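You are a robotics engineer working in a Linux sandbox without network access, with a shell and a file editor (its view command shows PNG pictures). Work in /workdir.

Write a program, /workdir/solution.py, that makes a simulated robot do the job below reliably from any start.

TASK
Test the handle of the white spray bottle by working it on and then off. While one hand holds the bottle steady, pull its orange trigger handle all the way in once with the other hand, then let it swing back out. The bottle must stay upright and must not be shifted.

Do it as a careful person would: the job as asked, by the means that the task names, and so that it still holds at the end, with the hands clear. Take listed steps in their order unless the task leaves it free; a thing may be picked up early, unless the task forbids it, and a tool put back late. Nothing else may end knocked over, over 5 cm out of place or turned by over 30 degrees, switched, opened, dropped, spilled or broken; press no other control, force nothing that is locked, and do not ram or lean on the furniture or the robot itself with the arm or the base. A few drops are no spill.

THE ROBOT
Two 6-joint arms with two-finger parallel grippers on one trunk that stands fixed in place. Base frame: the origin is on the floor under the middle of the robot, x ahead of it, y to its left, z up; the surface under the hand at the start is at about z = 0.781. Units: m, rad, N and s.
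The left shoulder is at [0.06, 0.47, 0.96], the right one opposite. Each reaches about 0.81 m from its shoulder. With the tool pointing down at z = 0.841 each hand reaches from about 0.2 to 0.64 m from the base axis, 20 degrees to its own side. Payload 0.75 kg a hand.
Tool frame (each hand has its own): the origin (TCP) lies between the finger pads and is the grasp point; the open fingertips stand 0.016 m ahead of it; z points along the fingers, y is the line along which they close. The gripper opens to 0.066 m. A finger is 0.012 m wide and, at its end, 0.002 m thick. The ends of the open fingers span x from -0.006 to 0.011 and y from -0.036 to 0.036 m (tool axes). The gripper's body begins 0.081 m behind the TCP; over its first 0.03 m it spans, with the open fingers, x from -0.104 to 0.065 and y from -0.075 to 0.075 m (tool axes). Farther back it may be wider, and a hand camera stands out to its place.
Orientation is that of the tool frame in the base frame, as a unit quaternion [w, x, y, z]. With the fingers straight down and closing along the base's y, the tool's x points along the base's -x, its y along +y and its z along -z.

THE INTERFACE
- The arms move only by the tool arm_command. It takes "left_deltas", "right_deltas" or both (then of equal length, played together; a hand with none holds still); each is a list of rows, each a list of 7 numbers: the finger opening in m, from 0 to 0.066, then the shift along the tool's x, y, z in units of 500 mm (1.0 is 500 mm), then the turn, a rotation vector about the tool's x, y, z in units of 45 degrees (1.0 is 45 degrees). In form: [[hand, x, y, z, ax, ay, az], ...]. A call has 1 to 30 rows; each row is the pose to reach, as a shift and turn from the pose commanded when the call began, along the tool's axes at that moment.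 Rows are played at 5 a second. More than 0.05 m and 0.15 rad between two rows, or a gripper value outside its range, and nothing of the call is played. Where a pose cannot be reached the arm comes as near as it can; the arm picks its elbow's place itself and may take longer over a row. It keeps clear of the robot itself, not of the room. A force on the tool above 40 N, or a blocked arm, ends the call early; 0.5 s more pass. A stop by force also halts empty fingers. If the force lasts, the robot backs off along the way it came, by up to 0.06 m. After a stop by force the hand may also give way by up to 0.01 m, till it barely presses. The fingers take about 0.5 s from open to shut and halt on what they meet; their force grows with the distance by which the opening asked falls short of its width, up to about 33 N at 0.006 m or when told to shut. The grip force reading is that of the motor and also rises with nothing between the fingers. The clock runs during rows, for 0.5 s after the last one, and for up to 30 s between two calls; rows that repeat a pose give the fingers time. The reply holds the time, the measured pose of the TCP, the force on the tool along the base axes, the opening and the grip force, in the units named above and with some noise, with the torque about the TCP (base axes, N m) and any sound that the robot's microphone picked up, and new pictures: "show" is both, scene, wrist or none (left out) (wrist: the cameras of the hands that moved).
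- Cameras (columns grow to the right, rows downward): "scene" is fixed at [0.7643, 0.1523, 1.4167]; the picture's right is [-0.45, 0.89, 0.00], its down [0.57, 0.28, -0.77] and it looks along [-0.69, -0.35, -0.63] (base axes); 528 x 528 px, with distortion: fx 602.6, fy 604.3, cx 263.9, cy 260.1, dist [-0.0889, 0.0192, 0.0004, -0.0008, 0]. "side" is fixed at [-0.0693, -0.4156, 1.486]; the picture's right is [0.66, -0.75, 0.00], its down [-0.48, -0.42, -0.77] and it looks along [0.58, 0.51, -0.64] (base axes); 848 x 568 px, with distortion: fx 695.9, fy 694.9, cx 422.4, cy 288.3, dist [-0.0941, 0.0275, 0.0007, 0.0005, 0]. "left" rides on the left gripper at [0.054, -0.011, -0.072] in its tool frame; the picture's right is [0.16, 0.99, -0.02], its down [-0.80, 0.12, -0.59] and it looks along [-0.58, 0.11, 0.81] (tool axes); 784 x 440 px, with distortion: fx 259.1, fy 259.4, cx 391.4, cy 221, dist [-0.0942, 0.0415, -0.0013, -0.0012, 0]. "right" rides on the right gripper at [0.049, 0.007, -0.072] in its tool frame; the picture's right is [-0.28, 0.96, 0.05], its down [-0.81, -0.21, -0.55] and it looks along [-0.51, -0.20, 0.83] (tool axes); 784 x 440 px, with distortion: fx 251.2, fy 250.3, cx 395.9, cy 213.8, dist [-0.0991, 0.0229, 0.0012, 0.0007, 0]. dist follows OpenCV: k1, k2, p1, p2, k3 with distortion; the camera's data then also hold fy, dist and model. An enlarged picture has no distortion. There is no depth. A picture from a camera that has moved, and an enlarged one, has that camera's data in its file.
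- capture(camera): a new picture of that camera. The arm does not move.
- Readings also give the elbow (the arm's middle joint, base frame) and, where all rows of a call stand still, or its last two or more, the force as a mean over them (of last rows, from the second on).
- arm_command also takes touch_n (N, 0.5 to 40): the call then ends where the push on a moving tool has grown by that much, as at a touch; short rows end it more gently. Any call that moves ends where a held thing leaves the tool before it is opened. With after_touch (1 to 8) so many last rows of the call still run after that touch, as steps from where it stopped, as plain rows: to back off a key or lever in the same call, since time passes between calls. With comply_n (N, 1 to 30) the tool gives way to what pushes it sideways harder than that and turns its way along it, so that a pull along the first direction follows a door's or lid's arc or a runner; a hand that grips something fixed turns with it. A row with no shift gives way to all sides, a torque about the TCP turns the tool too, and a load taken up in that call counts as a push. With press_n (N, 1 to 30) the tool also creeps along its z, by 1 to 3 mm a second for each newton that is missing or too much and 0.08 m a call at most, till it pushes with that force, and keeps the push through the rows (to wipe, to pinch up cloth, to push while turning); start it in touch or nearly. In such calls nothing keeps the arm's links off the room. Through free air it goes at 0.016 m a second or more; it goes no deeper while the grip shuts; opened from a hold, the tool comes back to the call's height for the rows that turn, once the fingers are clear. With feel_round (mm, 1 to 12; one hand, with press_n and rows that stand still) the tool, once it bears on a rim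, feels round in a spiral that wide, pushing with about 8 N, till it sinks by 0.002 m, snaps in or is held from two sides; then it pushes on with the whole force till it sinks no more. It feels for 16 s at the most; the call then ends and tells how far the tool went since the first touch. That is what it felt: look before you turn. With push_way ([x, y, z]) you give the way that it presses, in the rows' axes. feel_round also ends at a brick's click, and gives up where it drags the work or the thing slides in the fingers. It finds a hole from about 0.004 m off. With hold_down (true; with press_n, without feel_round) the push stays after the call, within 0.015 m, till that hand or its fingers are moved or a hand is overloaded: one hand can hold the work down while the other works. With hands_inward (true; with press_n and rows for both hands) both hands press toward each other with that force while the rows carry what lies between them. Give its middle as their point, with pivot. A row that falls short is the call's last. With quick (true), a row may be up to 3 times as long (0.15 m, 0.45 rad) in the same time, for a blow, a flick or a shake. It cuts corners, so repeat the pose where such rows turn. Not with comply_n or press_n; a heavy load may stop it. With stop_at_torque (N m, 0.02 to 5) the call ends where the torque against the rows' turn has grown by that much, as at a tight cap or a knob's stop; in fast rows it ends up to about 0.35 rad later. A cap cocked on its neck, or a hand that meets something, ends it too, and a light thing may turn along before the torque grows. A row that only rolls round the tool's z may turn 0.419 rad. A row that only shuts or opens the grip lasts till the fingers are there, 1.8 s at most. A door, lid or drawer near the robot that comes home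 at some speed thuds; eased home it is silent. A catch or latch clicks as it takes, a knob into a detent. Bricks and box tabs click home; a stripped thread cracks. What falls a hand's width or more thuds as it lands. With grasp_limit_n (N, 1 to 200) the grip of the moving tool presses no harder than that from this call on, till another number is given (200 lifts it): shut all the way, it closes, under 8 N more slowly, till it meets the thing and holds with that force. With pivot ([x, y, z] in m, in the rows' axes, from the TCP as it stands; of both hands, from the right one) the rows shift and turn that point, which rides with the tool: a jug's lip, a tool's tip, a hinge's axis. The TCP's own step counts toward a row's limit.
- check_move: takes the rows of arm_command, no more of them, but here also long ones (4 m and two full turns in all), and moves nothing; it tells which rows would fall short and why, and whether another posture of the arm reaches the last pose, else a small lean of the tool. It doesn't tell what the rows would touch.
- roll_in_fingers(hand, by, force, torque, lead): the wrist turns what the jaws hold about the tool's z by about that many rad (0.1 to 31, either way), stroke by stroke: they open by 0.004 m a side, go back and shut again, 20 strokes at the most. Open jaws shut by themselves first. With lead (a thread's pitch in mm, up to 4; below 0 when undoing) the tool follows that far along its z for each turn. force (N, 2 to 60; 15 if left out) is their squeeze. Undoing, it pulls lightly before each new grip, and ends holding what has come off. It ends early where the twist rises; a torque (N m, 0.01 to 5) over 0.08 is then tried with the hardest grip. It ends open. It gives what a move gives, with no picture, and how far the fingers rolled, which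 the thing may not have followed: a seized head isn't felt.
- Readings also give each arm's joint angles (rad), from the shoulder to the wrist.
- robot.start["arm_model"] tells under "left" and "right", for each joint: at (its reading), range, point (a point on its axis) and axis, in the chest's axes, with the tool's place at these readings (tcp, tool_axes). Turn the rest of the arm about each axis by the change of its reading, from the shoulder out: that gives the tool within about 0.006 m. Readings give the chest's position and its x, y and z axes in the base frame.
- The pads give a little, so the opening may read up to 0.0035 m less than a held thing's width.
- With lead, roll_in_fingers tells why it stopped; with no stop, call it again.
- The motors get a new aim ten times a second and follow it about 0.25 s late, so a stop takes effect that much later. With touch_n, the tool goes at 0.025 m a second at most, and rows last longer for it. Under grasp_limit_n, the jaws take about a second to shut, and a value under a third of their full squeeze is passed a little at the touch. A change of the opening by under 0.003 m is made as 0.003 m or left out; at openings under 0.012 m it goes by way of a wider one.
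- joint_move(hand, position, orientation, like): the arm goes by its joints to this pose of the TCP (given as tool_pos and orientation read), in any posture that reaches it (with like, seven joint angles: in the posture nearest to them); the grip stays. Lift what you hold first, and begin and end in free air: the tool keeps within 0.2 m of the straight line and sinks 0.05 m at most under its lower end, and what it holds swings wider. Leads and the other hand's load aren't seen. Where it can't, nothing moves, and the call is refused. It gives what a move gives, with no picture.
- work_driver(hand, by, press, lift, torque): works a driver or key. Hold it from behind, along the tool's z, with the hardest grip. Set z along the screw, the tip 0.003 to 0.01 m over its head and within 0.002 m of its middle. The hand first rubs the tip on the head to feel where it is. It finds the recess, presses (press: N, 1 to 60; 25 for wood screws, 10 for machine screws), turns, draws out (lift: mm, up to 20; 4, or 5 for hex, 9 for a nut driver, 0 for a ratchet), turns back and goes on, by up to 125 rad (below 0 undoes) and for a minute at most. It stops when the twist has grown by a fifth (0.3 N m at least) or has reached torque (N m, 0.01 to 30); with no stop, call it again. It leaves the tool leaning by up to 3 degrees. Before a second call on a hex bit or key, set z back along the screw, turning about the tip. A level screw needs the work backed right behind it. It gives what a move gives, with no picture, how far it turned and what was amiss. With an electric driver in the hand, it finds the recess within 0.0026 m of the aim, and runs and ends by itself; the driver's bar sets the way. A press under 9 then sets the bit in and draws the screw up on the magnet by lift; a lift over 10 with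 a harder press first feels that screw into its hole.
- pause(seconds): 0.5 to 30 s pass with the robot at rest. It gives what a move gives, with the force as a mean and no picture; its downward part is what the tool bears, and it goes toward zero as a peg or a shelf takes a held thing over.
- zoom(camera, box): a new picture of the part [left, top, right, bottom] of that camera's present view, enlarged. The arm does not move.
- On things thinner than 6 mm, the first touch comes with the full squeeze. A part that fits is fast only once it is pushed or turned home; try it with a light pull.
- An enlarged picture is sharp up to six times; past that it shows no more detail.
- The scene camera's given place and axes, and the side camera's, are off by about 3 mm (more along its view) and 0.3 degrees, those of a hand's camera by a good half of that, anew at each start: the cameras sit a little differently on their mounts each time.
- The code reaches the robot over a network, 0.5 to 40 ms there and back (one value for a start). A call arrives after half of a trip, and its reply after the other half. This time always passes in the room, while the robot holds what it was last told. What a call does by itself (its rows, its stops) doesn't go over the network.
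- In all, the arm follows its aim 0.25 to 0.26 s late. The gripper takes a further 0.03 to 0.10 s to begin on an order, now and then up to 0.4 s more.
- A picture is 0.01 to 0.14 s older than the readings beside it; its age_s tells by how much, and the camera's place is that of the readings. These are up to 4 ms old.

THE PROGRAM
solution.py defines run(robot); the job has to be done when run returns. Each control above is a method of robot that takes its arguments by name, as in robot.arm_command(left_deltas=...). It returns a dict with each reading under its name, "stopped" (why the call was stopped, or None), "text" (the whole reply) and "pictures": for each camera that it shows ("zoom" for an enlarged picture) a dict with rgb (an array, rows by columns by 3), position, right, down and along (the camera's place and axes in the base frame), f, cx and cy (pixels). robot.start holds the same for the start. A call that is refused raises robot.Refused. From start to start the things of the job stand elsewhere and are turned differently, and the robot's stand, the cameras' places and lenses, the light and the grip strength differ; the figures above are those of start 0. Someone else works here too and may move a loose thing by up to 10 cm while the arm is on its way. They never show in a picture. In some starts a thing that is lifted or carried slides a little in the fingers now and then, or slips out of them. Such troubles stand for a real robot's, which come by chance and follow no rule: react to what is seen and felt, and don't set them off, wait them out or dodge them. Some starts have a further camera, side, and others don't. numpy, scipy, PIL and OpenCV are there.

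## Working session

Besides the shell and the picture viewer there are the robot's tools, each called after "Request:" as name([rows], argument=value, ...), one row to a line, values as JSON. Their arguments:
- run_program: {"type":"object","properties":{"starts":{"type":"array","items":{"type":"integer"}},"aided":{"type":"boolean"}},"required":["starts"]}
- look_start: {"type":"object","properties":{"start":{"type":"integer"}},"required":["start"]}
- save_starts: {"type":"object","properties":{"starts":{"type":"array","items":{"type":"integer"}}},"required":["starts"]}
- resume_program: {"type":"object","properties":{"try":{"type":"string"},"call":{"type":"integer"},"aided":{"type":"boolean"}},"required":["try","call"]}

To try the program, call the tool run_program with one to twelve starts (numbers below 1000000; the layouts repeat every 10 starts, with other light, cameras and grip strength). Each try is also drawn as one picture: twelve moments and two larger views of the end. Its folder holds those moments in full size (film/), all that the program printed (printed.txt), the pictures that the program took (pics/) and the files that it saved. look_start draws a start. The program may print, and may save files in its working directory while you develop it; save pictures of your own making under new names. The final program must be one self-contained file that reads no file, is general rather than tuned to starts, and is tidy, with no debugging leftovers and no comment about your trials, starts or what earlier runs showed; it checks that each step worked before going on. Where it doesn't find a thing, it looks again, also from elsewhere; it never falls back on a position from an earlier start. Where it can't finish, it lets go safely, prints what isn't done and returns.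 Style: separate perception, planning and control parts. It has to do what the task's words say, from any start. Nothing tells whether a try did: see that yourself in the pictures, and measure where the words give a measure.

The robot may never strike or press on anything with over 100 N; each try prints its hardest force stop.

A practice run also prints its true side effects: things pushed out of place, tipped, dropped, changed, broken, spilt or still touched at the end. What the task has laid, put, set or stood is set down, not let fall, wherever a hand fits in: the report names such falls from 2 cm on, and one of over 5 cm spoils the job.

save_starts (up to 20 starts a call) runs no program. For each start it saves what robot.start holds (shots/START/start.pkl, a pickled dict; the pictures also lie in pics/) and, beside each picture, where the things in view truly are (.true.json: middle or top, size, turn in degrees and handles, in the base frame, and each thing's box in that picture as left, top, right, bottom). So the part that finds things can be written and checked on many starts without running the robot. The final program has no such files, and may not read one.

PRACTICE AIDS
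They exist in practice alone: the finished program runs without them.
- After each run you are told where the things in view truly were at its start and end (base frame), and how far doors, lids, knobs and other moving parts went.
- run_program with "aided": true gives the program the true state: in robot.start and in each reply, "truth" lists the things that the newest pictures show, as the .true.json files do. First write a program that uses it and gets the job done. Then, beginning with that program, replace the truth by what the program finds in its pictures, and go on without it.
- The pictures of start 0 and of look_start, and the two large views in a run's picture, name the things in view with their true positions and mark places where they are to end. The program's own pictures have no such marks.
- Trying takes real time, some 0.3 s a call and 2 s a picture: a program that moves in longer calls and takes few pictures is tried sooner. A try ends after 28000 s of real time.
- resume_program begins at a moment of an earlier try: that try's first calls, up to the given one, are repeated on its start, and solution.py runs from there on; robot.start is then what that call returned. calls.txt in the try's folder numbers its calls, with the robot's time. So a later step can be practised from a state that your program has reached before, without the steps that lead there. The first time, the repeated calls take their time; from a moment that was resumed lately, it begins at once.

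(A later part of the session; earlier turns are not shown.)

View /workdir/pics/m.png

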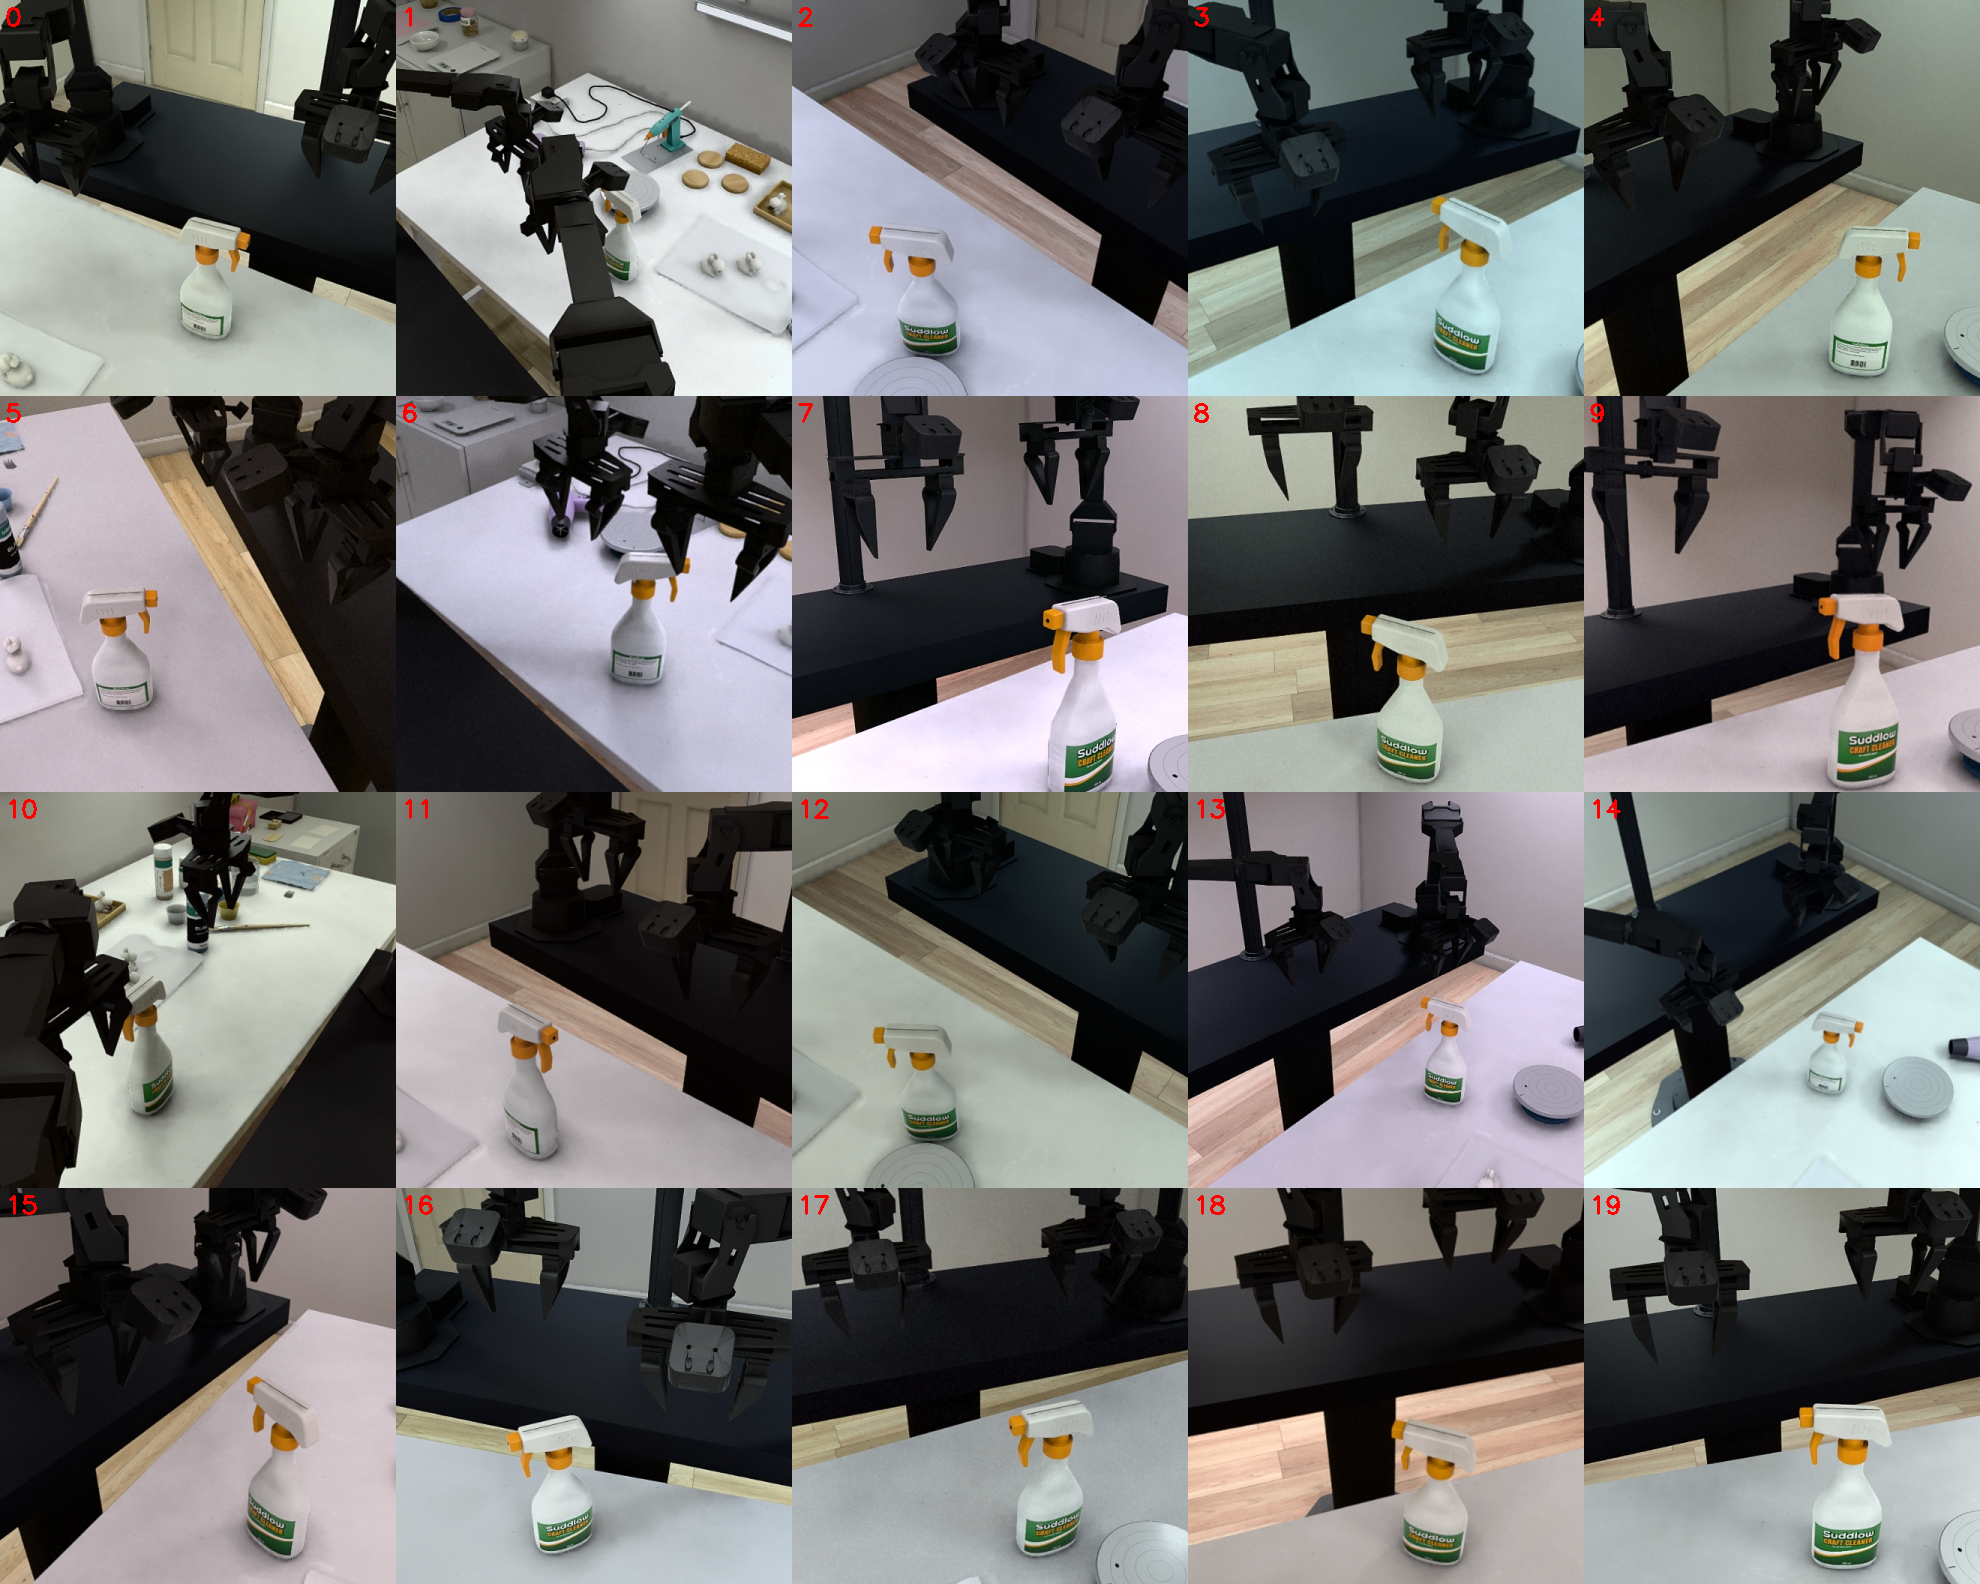

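```bash
cd /workdir; cat > m2.py <<'E'
import pickle,json,numpy as np,glob,sys,cv2
ims=[];cr=[]
for i in range(20):
    s=pickle.load(open(f'shots/{i}/start.pkl','rb'))
    print(i,s['pictures']['side']['position'],s['pictures']['side']['f'])
    im=cv2.resize(s['pictures']['side']['rgb'],(495,331),interpolation=cv2.INTER_AREA).copy()
    cv2.putText(im,str(i),(5,25),0,0.8,(255,0,0),2)
    ims.append(im)
    if i in (4,7,9,19,11,2):
        t=[t for t in json.load(open(f'shots/{i}/pics/000_scene.true.json'))['things'] if t['name']=='craft cleaner bottle'][0]
        b=t['box'];c=((b[0]+b[2])//2,(b[1]+b[3])//2)
        cr.append(cv2.resize(cv2.getRectSubPix(s['pictures']['scene']['rgb'],(160,280),c),None,fx=3.5,fy=3.5,interpolation=cv2.INTER_CUBIC))
M=np.vstack([np.hstack(ims[k:k+4]) for k in range(0,len(ims),4)])
cv2.imwrite('pics/m.png',M[...,::-1])
cv2.imwrite('pics/m2.png',np.vstack([np.hstack(cr[:3]),np.hstack(cr[3:])])[...,::-1])
E
python3 m2.py
```

```text
0 [-0.0693 -0.4156  1.486 ] 695.9
1 [0.8822 0.3813 1.2268] 702.8
2 [ 0.2986 -0.46    1.4232] 702.8
3 [0.7254 0.4298 1.3041] 695.9
4 [0.7674 0.5121 1.3112] 717.0
5 [ 0.902  -0.8912  1.9563] 702.8
6 [0.6099 0.2965 1.381 ] 738.7
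7 [0.1217 0.5738 1.164 ] 689.0
8 [0.3101 0.5401 1.3123] 753.5
9 [0.973  0.2671 1.1132] 717.0
10 [-0.0631 -0.4574  1.3991] 731.4
11 [ 0.8946 -0.2074  1.3344] 731.4
12 [ 0.4563 -0.4977  1.4624] 731.4
13 [ 0.4145 -0.5677  1.3218] 731.4
14 [0.4408 0.4423 1.4675] 717.0
15 [0.8057 0.3192 1.3224] 709.9
16 [ 0.3913 -0.5354  1.2991] 702.8
17 [ 0.0927 -0.7531  1.5372] 717.0
18 [0.182  0.4592 1.3951] 702.8
19 [ 0.6976 -0.7924  1.4787] 702.8
```

View /workdir/pics/m.png

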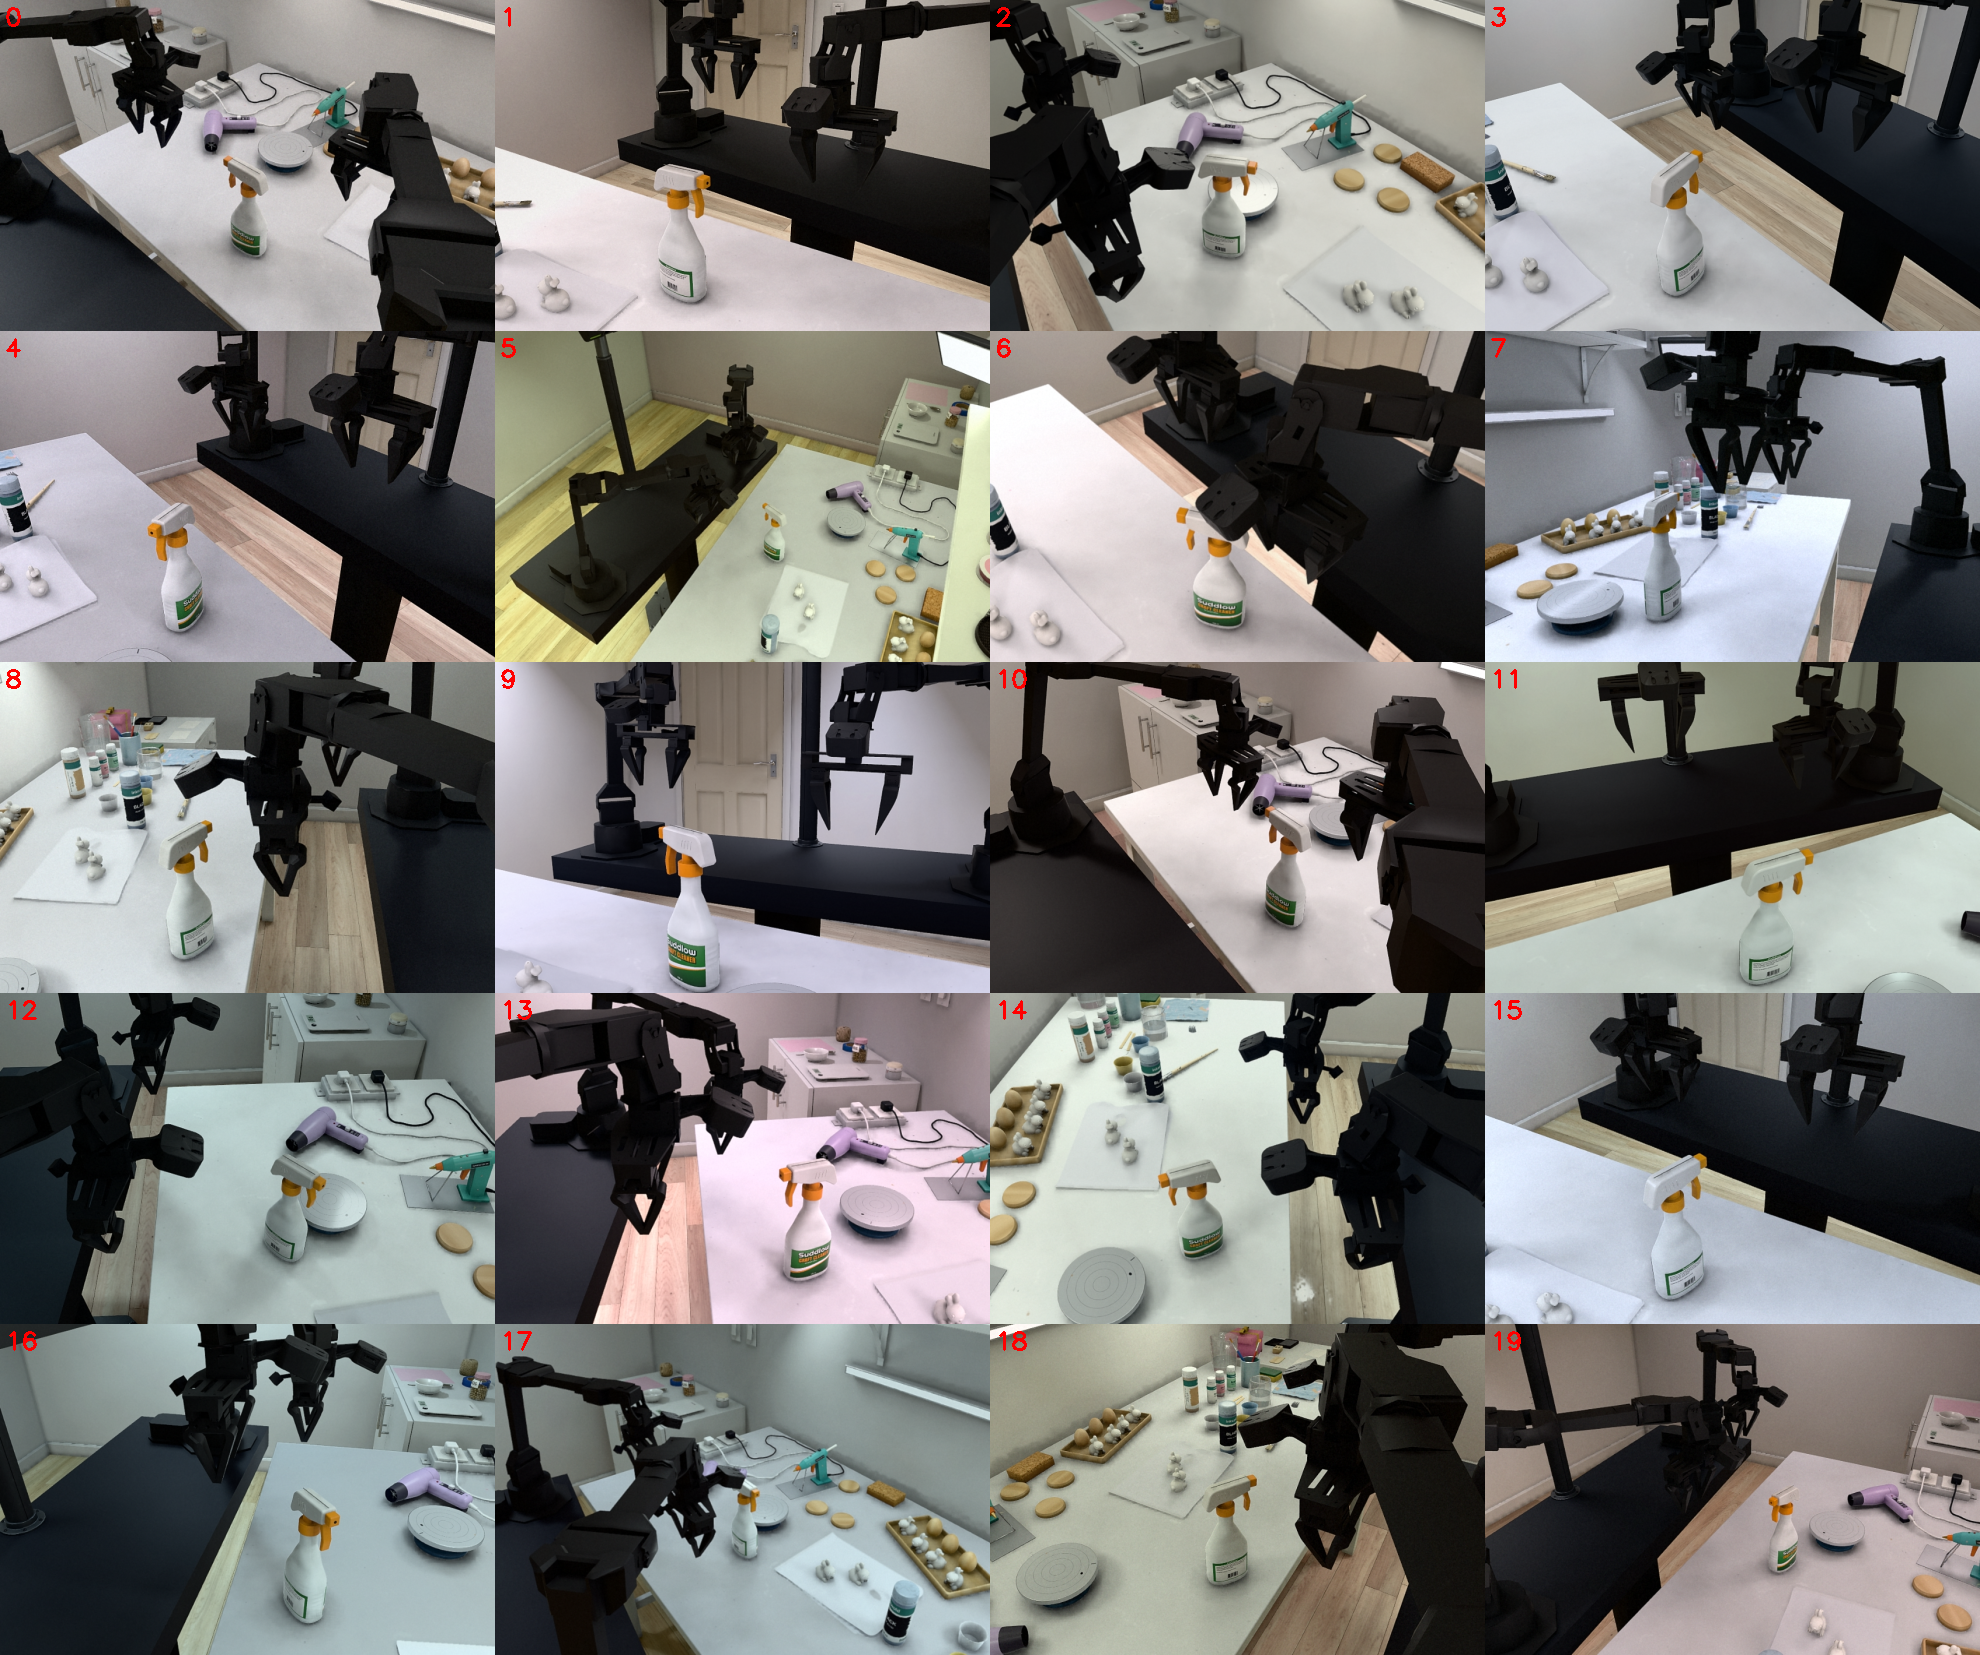

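View /workdir/pics/m2.png

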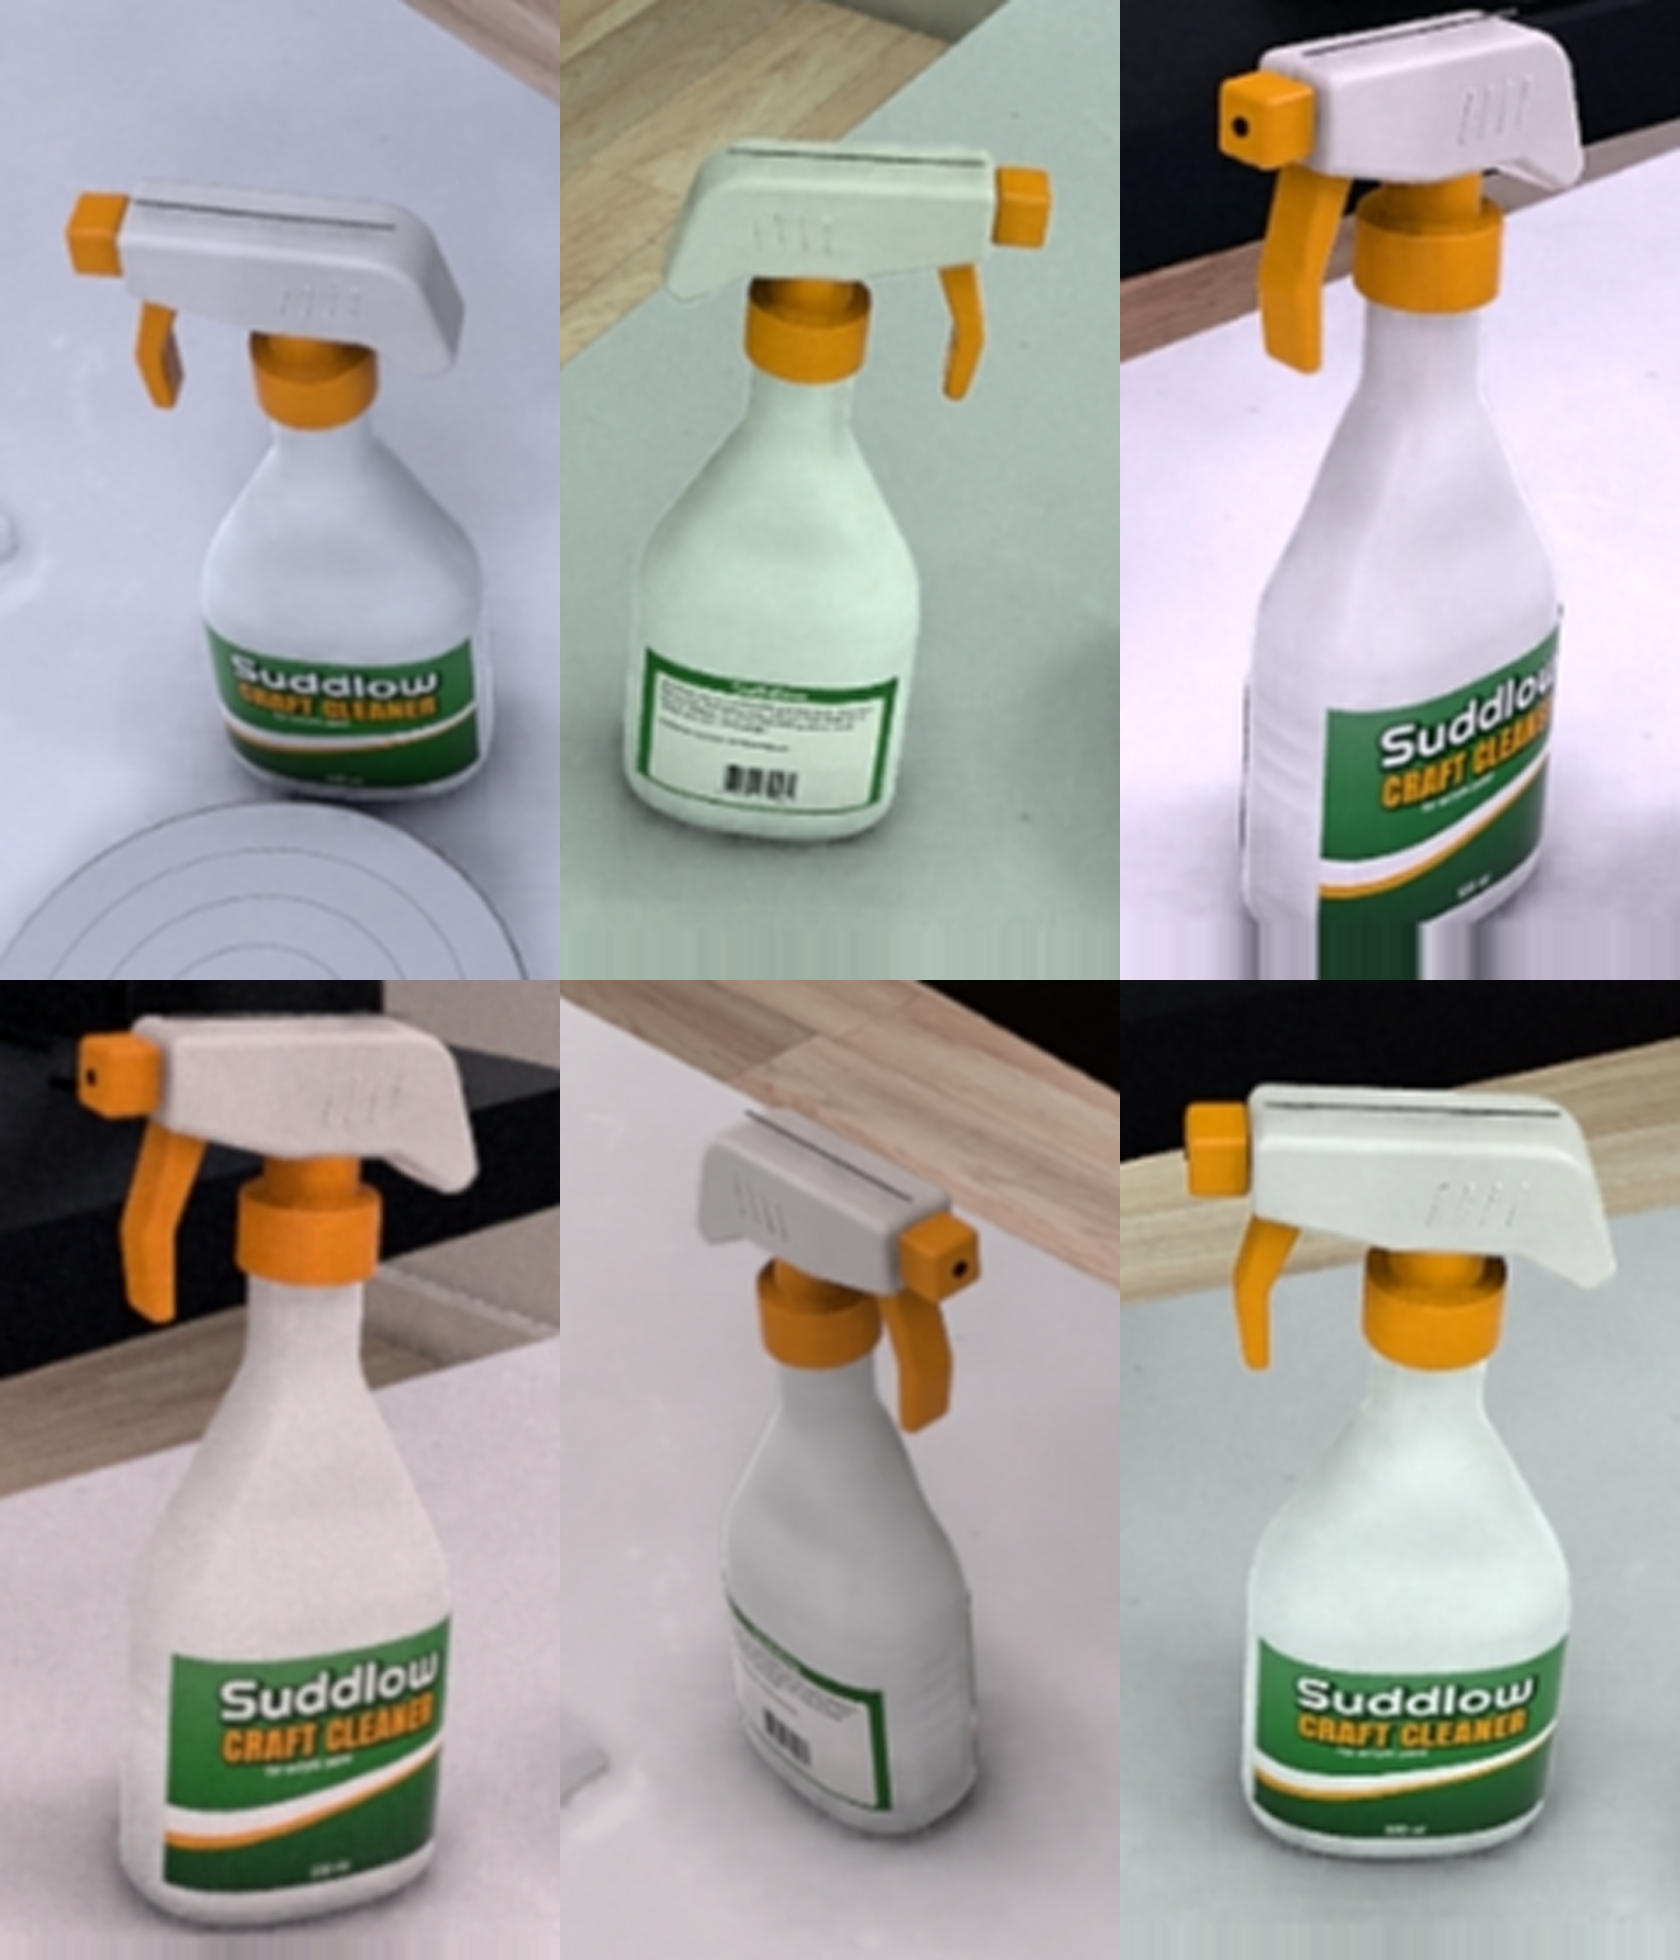

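```bash
cd /workdir; cat > solution.py <<'E'
import numpy as np, pickle
def proj(p,P):
    d=np.asarray(P)-p['position']; z=d@p['along']
    return p['cx']+p['f']*(d@p['right'])/z, p['cy']+p['f']*(d@p['down'])/z, z
def run(robot):
    s=robot.start
    print(s['truth'])
    b=[t for t in s['truth'] if t['name']=='craft cleaner bottle'][0]
    out={'truth':s['truth'],'start':{k:v for k,v in s.items()},'z':{}}
    for cam in ('scene','side'):
        p=s['pictures'][cam]; H,W=p['rgb'].shape[:2]
        for nm,P,r in (('all',b['centre'],0.13),('head',np.array(b['centre'])+[0,0,0.07],0.065),('left',np.array(s['left_tool_pos'])+[0.02,0,0.08],0.14),('right',np.array(s['right_tool_pos'])+[0.02,0,0.08],0.14)):
            u,v,z=proj(p,P); h=p['f']*r/z
            box=[int(max(0,u-h)),int(max(0,v-h)),int(min(W,u+h)),int(min(H,v+h))]
            try:
                r=robot.zoom(camera=cam,box=box)
                q=r['pictures']['zoom']; out['z'][cam,nm]=q
                print(cam,nm,box,q['rgb'].shape,q['f'],q['cx'],q['cy'],r.get('time'),list(r.keys()) if nm=='all' else '')
            except robot.Refused as e: print('refused',box,e)
    pickle.dump(out,open('out.pkl','wb'))
E
```

```text
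(no output)
```

Request:
run_program(starts=[9,7,1,4], aided=true)

```text
start 9: the program ran to its end; ended at 0 s after 8 calls; force stops 0; side effects: none; picture: runs/002_start9/film.png
truly, at the start (base frame, m): craft cleaner bottle middle [0.49, -0.011, 0.893], turned 70.0 degrees; craft cleaner bottle trigger middle [0.479, -0.039, 0.961], turned to -0.0 degrees (shut 0.0, open 20.0); banding wheel plate middle [0.599, 0.152, 0.821], turned to 0.0 degrees (shut 0.0, open 360.0); banding wheel middle [0.599, 0.152, 0.798], turned -98.0 degrees; large paint bottle cap middle [0.589, -0.399, 0.92], turned -118.0 degrees; bunny figurine middle [0.623, -0.176, 0.811], turned 85.0 degrees; large paint bottle middle [0.589, -0.399, 0.852], turned -118.0 degrees; craft dryer middle [0.71, 0.335, 0.81], turned -140.0 degrees; lower palette sheet middle [0.656, -0.216, 0.781], its own corners [[0.547, -0.07, 0.784], [0.536, -0.335, 0.782], [0.758, -0.357, 0.781], [0.777, -0.077, 0.787]], 100% lying open; upper palette sheet middle [0.659, -0.224, 0.782], its own corners [[0.545, -0.076, 0.783], [0.55, -0.361, 0.787], [0.764, -0.371, 0.786], [0.775, -0.079, 0.788]], 100% lying open
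truly, at the end (base frame, m): craft cleaner bottle middle [0.49, -0.011, 0.893], turned 70.0 degrees; craft cleaner bottle trigger middle [0.479, -0.039, 0.961], turned to -0.0 degrees (shut 0.0, open 20.0); banding wheel plate middle [0.599, 0.152, 0.821], turned to 0.0 degrees (shut 0.0, open 360.0); banding wheel middle [0.599, 0.152, 0.798], turned -98.0 degrees; large paint bottle cap middle [0.589, -0.399, 0.92], turned -118.0 degrees; bunny figurine middle [0.623, -0.176, 0.811], turned 85.0 degrees; large paint bottle middle [0.589, -0.399, 0.852], turned -118.0 degrees; craft dryer middle [0.71, 0.335, 0.81], turned -140.0 degrees; lower palette sheet middle [0.656, -0.216, 0.781], its own corners [[0.547, -0.07, 0.784], [0.536, -0.335, 0.782], [0.758, -0.357, 0.781], [0.777, -0.077, 0.787]], 100% lying open; upper palette sheet middle [0.659, -0.224, 0.782], its own corners [[0.545, -0.076, 0.783], [0.55, -0.361, 0.787], [0.764, -0.371, 0.786], [0.775, -0.079, 0.788]], 100% lying open
truly, parts that move: craft cleaner bottle trigger turns from 0 (shut) to 20 (open) degrees: -0 at the start, -0 to -0 on the way, -0 at the end; banding wheel plate turns from 0 (shut) to 360 (open) degrees: 0 at the start, 0 to 0 on the way, 0 at the end
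-0.039, 0.961], 'handles': [[0.477, -0.046, 0.956]], 'moves': 'turns', 'axis': [0.94, -0.34, 0.0], 'pivot': [0.481, -0.036, 0.984], 'now': -0.0, 'shut_open': [0.0, 20.0]}, {'name': 'banding wheel plate', 'centre': [0.599, 0.152, 0.821], 'handles': [[0.524, 0.162, 0.821]], 'moves': 'turns', 'axis': [0.0, 0.0, 1.0], 'pivot': [0.599, 0.152, 0.821], 'now': 0.0, 'shut_open': [0.0, 360.0]}, {'name': 'banding wheel', 'centre': [0.599, 0.152, 0.798], 'size': [0.11, 0.11, 0.034], 'yaw': -98.0, 'tilt': 0, 'foot_top_z': [0.781, 0.815]}, {'name': 'large paint bottle cap', 'centre': [0.589, -0.399, 0.92], 'size': [0.051, 0.051, 0.024], 'yaw': -118.0, 'tilt': 0, 'foot_top_z': [0.908, 0.932]}, {'name': 'bunny figurine', 'centre': [0.623, -0.176, 0.811], 'size': [0.058, 0.037, 0.059], 'yaw': 85.0, 'tilt': 0, 'foot_top_z': [0.781, 0.84]}, {'name': 'large paint bottle', 'centre': [0.589, -0.399, 0.852], 'size': [0.05, 0.05, 0.143], 'yaw': -118.0, 'tilt': 0, 'foot_top_z': [0.781, 0.924]}, {'name': 'craft dryer', 'centre': [0.71, 0.335, 0.81], 'size': [0.16, 0.18, 0.058], 'yaw': -140.0, 'tilt': 0, 'foot_top_z': [0.781, 0.839]}, {'name': 'lower palette sheet', 'centre': [0.656, -0.216, 0.781], 'corners': [[0.752, -0.363, 0.781], [0.777, -0.077, 0.787], [0.547, -0.07, 0.784], [0.546, -0.347, 0.781]], 'top_z': 0.787, 'own_corners': [[0.547, -0.07, 0.784], [0.536, -0.335, 0.782], [0.758, -0.357, 0.781], [0.777, -0.077, 0.787]], 'lies_open': 1.0}, {'name': 'upper palette sheet', 'centre': [0.659, -0.224, 0.782], 'corners': [[0.764, -0.371, 0.786], [0.775, -0.079, 0.788], [0.545, -0.076, 0.783], [0.556, -0.367, 0.786]], 'top_z': 0.789, 'own_corners': [[0.545, -0.076, 0.783], [0.55, -0.361, 0.787], [0.764, -0.371, 0.786], [0.775, -0.079, 0.788]], 'lies_open': 1.0}]
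scene all [217, 236, 522, 528] (528, 528, 3) 1161.0 59.9 56.1 None ['stopped', 'text', '1.70 times; it has an f, cx and cy of its own', 'truth', 'pictures']
scene head [294, 231, 451, 388] (528, 528, 3) 2274.6 -140.1 105.5 None 
scene left [305, 17, 528, 274] (528, 528, 3) 1371.6 -41.2 504.5 None 
scene right [0, 0, 273, 265] (528, 528, 3) 1295.0 487.4 516.1 None 
side all [167, 265, 486, 568] (572, 848, 3) 1313.8 608.8 54.5 None ['stopped', 'text', '1.83 times; it has an f, cx and cy of its own', 'truth', 'pictures']
side head [242, 259, 406, 423] (572, 848, 3) 2469.7 773.0 122.9 None 
side left [439, 4, 796, 361] (572, 848, 3) 1099.4 135.7 466.1 None 
side right [124, 0, 397, 259] (572, 848, 3) 1520.5 782.1 647.0 None

start 7: the program ran to its end; ended at 0 s after 8 calls; force stops 0; side effects: none; picture: runs/002_start7/film.png
truly, at the start (base frame, m): craft cleaner bottle middle [0.529, 0.004, 0.891], turned 93.0 degrees; craft cleaner bottle trigger middle [0.531, -0.026, 0.958], turned to -0.0 degrees (shut 0.0, open 20.0); bunny figurine middle [0.651, -0.181, 0.808], turned 96.0 degrees; banding wheel plate middle [0.646, 0.103, 0.819], turned to 0.0 degrees (shut 0.0, open 360.0); banding wheel middle [0.646, 0.103, 0.795], turned -94.0 degrees
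truly, at the end (base frame, m): craft cleaner bottle middle [0.529, 0.004, 0.891], turned 93.0 degrees; craft cleaner bottle trigger middle [0.531, -0.026, 0.958], turned to -0.0 degrees (shut 0.0, open 20.0); bunny figurine middle [0.651, -0.181, 0.808], turned 96.0 degrees; banding wheel plate middle [0.646, 0.103, 0.819], turned to 0.0 degrees (shut 0.0, open 360.0); banding wheel middle [0.646, 0.103, 0.795], turned -94.0 degrees
truly, parts that move: craft cleaner bottle trigger turns from 0 (shut) to 20 (open) degrees: -0 at the start, -0 to -0 on the way, -0 at the end; banding wheel plate turns from 0 (shut) to 360 (open) degrees: 0 at the start, 0 to 0 on the way, 0 at the end
[{'name': 'craft cleaner bottle', 'centre': [0.529, 0.004, 0.891], 'size': [0.099, 0.052, 0.225], 'yaw': 93.0, 'tilt': 0, 'foot_top_z': [0.778, 1.003]}, {'name': 'craft cleaner bottle trigger', 'centre': [0.531, -0.026, 0.958], 'handles': [[0.531, -0.033, 0.953]], 'moves': 'turns', 'axis': [1.0, 0.05, 0.0], 'pivot': [0.531, -0.022, 0.981], 'now': -0.0, 'shut_open': [0.0, 20.0]}, {'name': 'bunny figurine', 'centre': [0.651, -0.181, 0.808], 'size': [0.058, 0.037, 0.059], 'yaw': 96.0, 'tilt': 0, 'foot_top_z': [0.779, 0.838]}, {'name': 'banding wheel plate', 'centre': [0.646, 0.103, 0.819], 'handles': [[0.571, 0.109, 0.819]], 'moves': 'turns', 'axis': [0.0, 0.0, 1.0], 'pivot': [0.646, 0.103, 0.818], 'now': 0.0, 'shut_open': [0.0, 360.0]}, {'name': 'banding wheel', 'centre': [0.646, 0.103, 0.795], 'size': [0.11, 0.11, 0.034], 'yaw': -94.0, 'tilt': 0, 'foot_top_z': [0.778, 0.812]}]
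scene all [223, 244, 528, 528] (528, 528, 3) 1170.5 95.8 66.1 None ['stopped', 'text', '1.70 times; it has an f, cx and cy of its own', 'truth', 'pictures']
scene head [305, 241, 473, 409] (528, 528, 3) 2143.7 -80.9 97.3 None 
scene left [248, 0, 521, 185] (528, 528, 3) 1307.2 59.1 542.3 None 
scene right [0, 0, 322, 274] (528, 528, 3) 1107.1 458.0 459.2 None 
side all [186, 262, 430, 506] (572, 848, 3) 1590.6 682.9 59.6 None ['stopped', 'text', '2.31 times; it has an f, cx and cy of its own', 'truth', 'pictures']
side head [243, 259, 368, 384] (572, 848, 3) 3127.7 939.6 130.7 None 
side left [184, 0, 614, 335] (572, 848, 3) 1152.4 457.8 491.6 None 
side right [366, 25, 640, 298] (572, 848, 3) 1416.5 247.2 550.1 None

start 1: the program ran to its end; ended at 0 s after 8 calls; force stops 0; side effects: none; picture: runs/002_start1/film.png
truly, at the start (base frame, m): craft cleaner bottle middle [0.498, -0.012, 0.886], turned -88.0 degrees; craft cleaner bottle trigger middle [0.497, 0.018, 0.954], turned to -0.0 degrees (shut 0.0, open 20.0); banding wheel plate middle [0.674, 0.125, 0.814], turned to 0.0 degrees (shut 0.0, open 360.0); banding wheel middle [0.674, 0.125, 0.791], turned -115.0 degrees; craft dryer middle [0.642, 0.36, 0.803], turned -130.0 degrees; craft dryer switch middle [0.68, 0.38, 0.823], slid to 0.0 (shut 0.0, open 0.012)
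truly, at the end (base frame, m): craft cleaner bottle middle [0.498, -0.012, 0.886], turned -88.0 degrees; craft cleaner bottle trigger middle [0.497, 0.018, 0.954], turned to -0.0 degrees (shut 0.0, open 20.0); banding wheel plate middle [0.674, 0.125, 0.814], turned to 0.0 degrees (shut 0.0, open 360.0); banding wheel middle [0.674, 0.125, 0.791], turned -115.0 degrees; craft dryer middle [0.642, 0.36, 0.803], turned -130.0 degrees; craft dryer switch middle [0.68, 0.38, 0.823], slid to 0.0 (shut 0.0, open 0.012)
truly, parts that move: craft cleaner bottle trigger turns from 0 (shut) to 20 (open) degrees: -0 at the start, -0 to -0 on the way, -0 at the end; banding wheel plate turns from 0 (shut) to 360 (open) degrees: 0 at the start, 0 to 0 on the way, 0 at the end; craft dryer switch slides from 0 (shut) to 12 (open) mm: 0 at the start, 0 to 0 on the way, 0 at the end
[{'name': 'craft cleaner bottle', 'centre': [0.498, -0.012, 0.886], 'size': [0.099, 0.052, 0.225], 'yaw': -88.0, 'tilt': 0, 'foot_top_z': [0.774, 0.999]}, {'name': 'craft cleaner bottle trigger', 'centre': [0.497, 0.018, 0.954], 'handles': [[0.497, 0.025, 0.949]], 'moves': 'turns', 'axis': [-1.0, -0.04, 0.0], 'pivot': [0.497, 0.014, 0.977], 'now': -0.0, 'shut_open': [0.0, 20.0]}, {'name': 'banding wheel plate', 'centre': [0.674, 0.125, 0.814], 'handles': [[0.606, 0.156, 0.814]], 'moves': 'turns', 'axis': [0.0, 0.0, 1.0], 'pivot': [0.674, 0.125, 0.814], 'now': 0.0, 'shut_open': [0.0, 360.0]}, {'name': 'banding wheel', 'centre': [0.674, 0.125, 0.791], 'size': [0.11, 0.11, 0.034], 'yaw': -115.0, 'tilt': 0, 'foot_top_z': [0.774, 0.808]}, {'name': 'craft dryer', 'centre': [0.642, 0.36, 0.803], 'size': [0.16, 0.18, 0.058], 'yaw': -130.0, 'tilt': 0, 'foot_top_z': [0.774, 0.832]}, {'name': 'craft dryer switch',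 'centre': [0.68, 0.38, 0.823], 'moves': 'slides', 'axis': [-0.77, 0.64, 0.0], 'now': 0.0, 'shut_open': [0.0, 0.012]}]
scene all [213, 231, 378, 396] (528, 528, 3) 2219.0 115.6 99.3 None ['stopped', 'text', '3.18 times; it has an f, cx and cy of its own', 'truth', 'pictures']
scene head [254, 238, 340, 324] (528, 528, 3) 4267.7 -29.2 147.6 None 
scene left [71, 91, 260, 281] (528, 528, 3) 1917.2 497.3 475.5 None 
scene right [104, 159, 357, 413] (528, 528, 3) 1441.2 303.3 213.9 None 
side all [176, 256, 465, 545] (572, 848, 3) 1362.7 607.5 47.2 None ['stopped', 'text', '1.94 times; it has an f, cx and cy of its own', 'truth', 'pictures']
side head [241, 256, 392, 406] (572, 848, 3) 2657.0 791.9 91.8 None 
side left [393, 21, 765, 394] (572, 848, 3) 1047.2 169.5 398.0 None 
side right [248, 0, 513, 207] (572, 848, 3) 1899.8 514.1 770.0 None

start 4: the program ran to its end; ended at 0 s after 8 calls; force stops 0; side effects: none; picture: runs/002_start4/film.png
truly, at the start (base frame, m): craft cleaner bottle middle [0.549, 0.005, 0.885], turned -150.0 degrees; craft cleaner bottle trigger middle [0.575, 0.02, 0.953], turned to -0.0 degrees (shut 0.0, open 20.0)
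truly, at the end (base frame, m): craft cleaner bottle middle [0.549, 0.005, 0.885], turned -150.0 degrees; craft cleaner bottle trigger middle [0.575, 0.02, 0.953], turned to -0.0 degrees (shut 0.0, open 20.0)
truly, parts that move: craft cleaner bottle trigger turns from 0 (shut) to 20 (open) degrees: -0 at the start, -0 to -0 on the way, -0 at the end
[{'name': 'craft cleaner bottle', 'centre': [0.549, 0.005, 0.885], 'size': [0.099, 0.052, 0.225], 'yaw': -150.0, 'tilt': 0, 'foot_top_z': [0.772, 0.997]}, {'name': 'craft cleaner bottle trigger', 'centre': [0.575, 0.02, 0.953], 'handles': [[0.581, 0.023, 0.947]], 'moves': 'turns', 'axis': [-0.49, 0.87, 0.0], 'pivot': [0.572, 0.018, 0.975], 'now': -0.0, 'shut_open': [0.0, 20.0]}]
scene all [252, 269, 519, 528] (528, 528, 3) 1310.5 18.7 15.1 None ['stopped', 'text', '1.94 times; it has an f, cx and cy of its own', 'truth', 'pictures']
scene head [322, 272, 463, 413] (528, 528, 3) 2497.8 -223.2 3.8 None 
scene left [188, 0, 436, 188] (528, 528, 3) 1418.7 156.2 588.6 None 
scene right [0, 8, 267, 346] (528, 528, 3) 1038.5 430.8 414.1 None 
side all [164, 274, 438, 549] (572, 848, 3) 1448.7 676.7 43.8 None ['stopped', 'text', '2.02 times; it has an f, cx and cy of its own', 'truth', 'pictures']
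side head [223, 277, 367, 422] (572, 848, 3) 2790.6 925.5 72.5 None 
side left [447, 0, 817, 324] (572, 848, 3) 1202.9 68.6 521.6 None 
side right [263, 0, 519, 235] (572, 848, 3) 1695.3 500.7 715.0 None
```

```bash
cd /workdir; ls runs/002_start9 runs/002_start9/*/; cat > v.py <<'E'
import pickle,cv2,numpy as np
def g(im): return (255*(im/255.)**0.45).astype(np.uint8)
o={i:pickle.load(open(f'runs/002_start{i}/out.pkl','rb'))['z'] for i in (9,7,1,4)}
A=np.vstack([np.hstack([g(o[9]['side','left']['rgb']),g(o[7]['side','left']['rgb'])]),np.hstack([g(o[7]['side','right']['rgb']),o[9]['side','head']['rgb']])])
cv2.imwrite('pics/m.png',A[...,::-1])
E
python3 v.py
```

```text
runs/002_start9:
calls.txt
film
film.png
out.pkl
pics
printed.txt
solution.py

runs/002_start9/film/:
00_0s.png
01_0s.png
02_0s.png
03_0s.png
04_0s.png
05_0s.png
06_0s.png
07_0s.png
08_0s.png
09_0s.png
10_0s.png
11_0s.png

runs/002_start9/pics/:
000_left.json
000_left.png
000_right.json
000_right.png
000_scene.json
000_scene.png
000_side.json
000_side.png
001_zoom.json
001_zoom.png
002_zoom.json
002_zoom.png
003_zoom.json
003_zoom.png
004_zoom.json
004_zoom.png
005_zoom.json
005_zoom.png
006_zoom.json
006_zoom.png
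007_zoom.json
007_zoom.png
008_zoom.json
008_zoom.png
```

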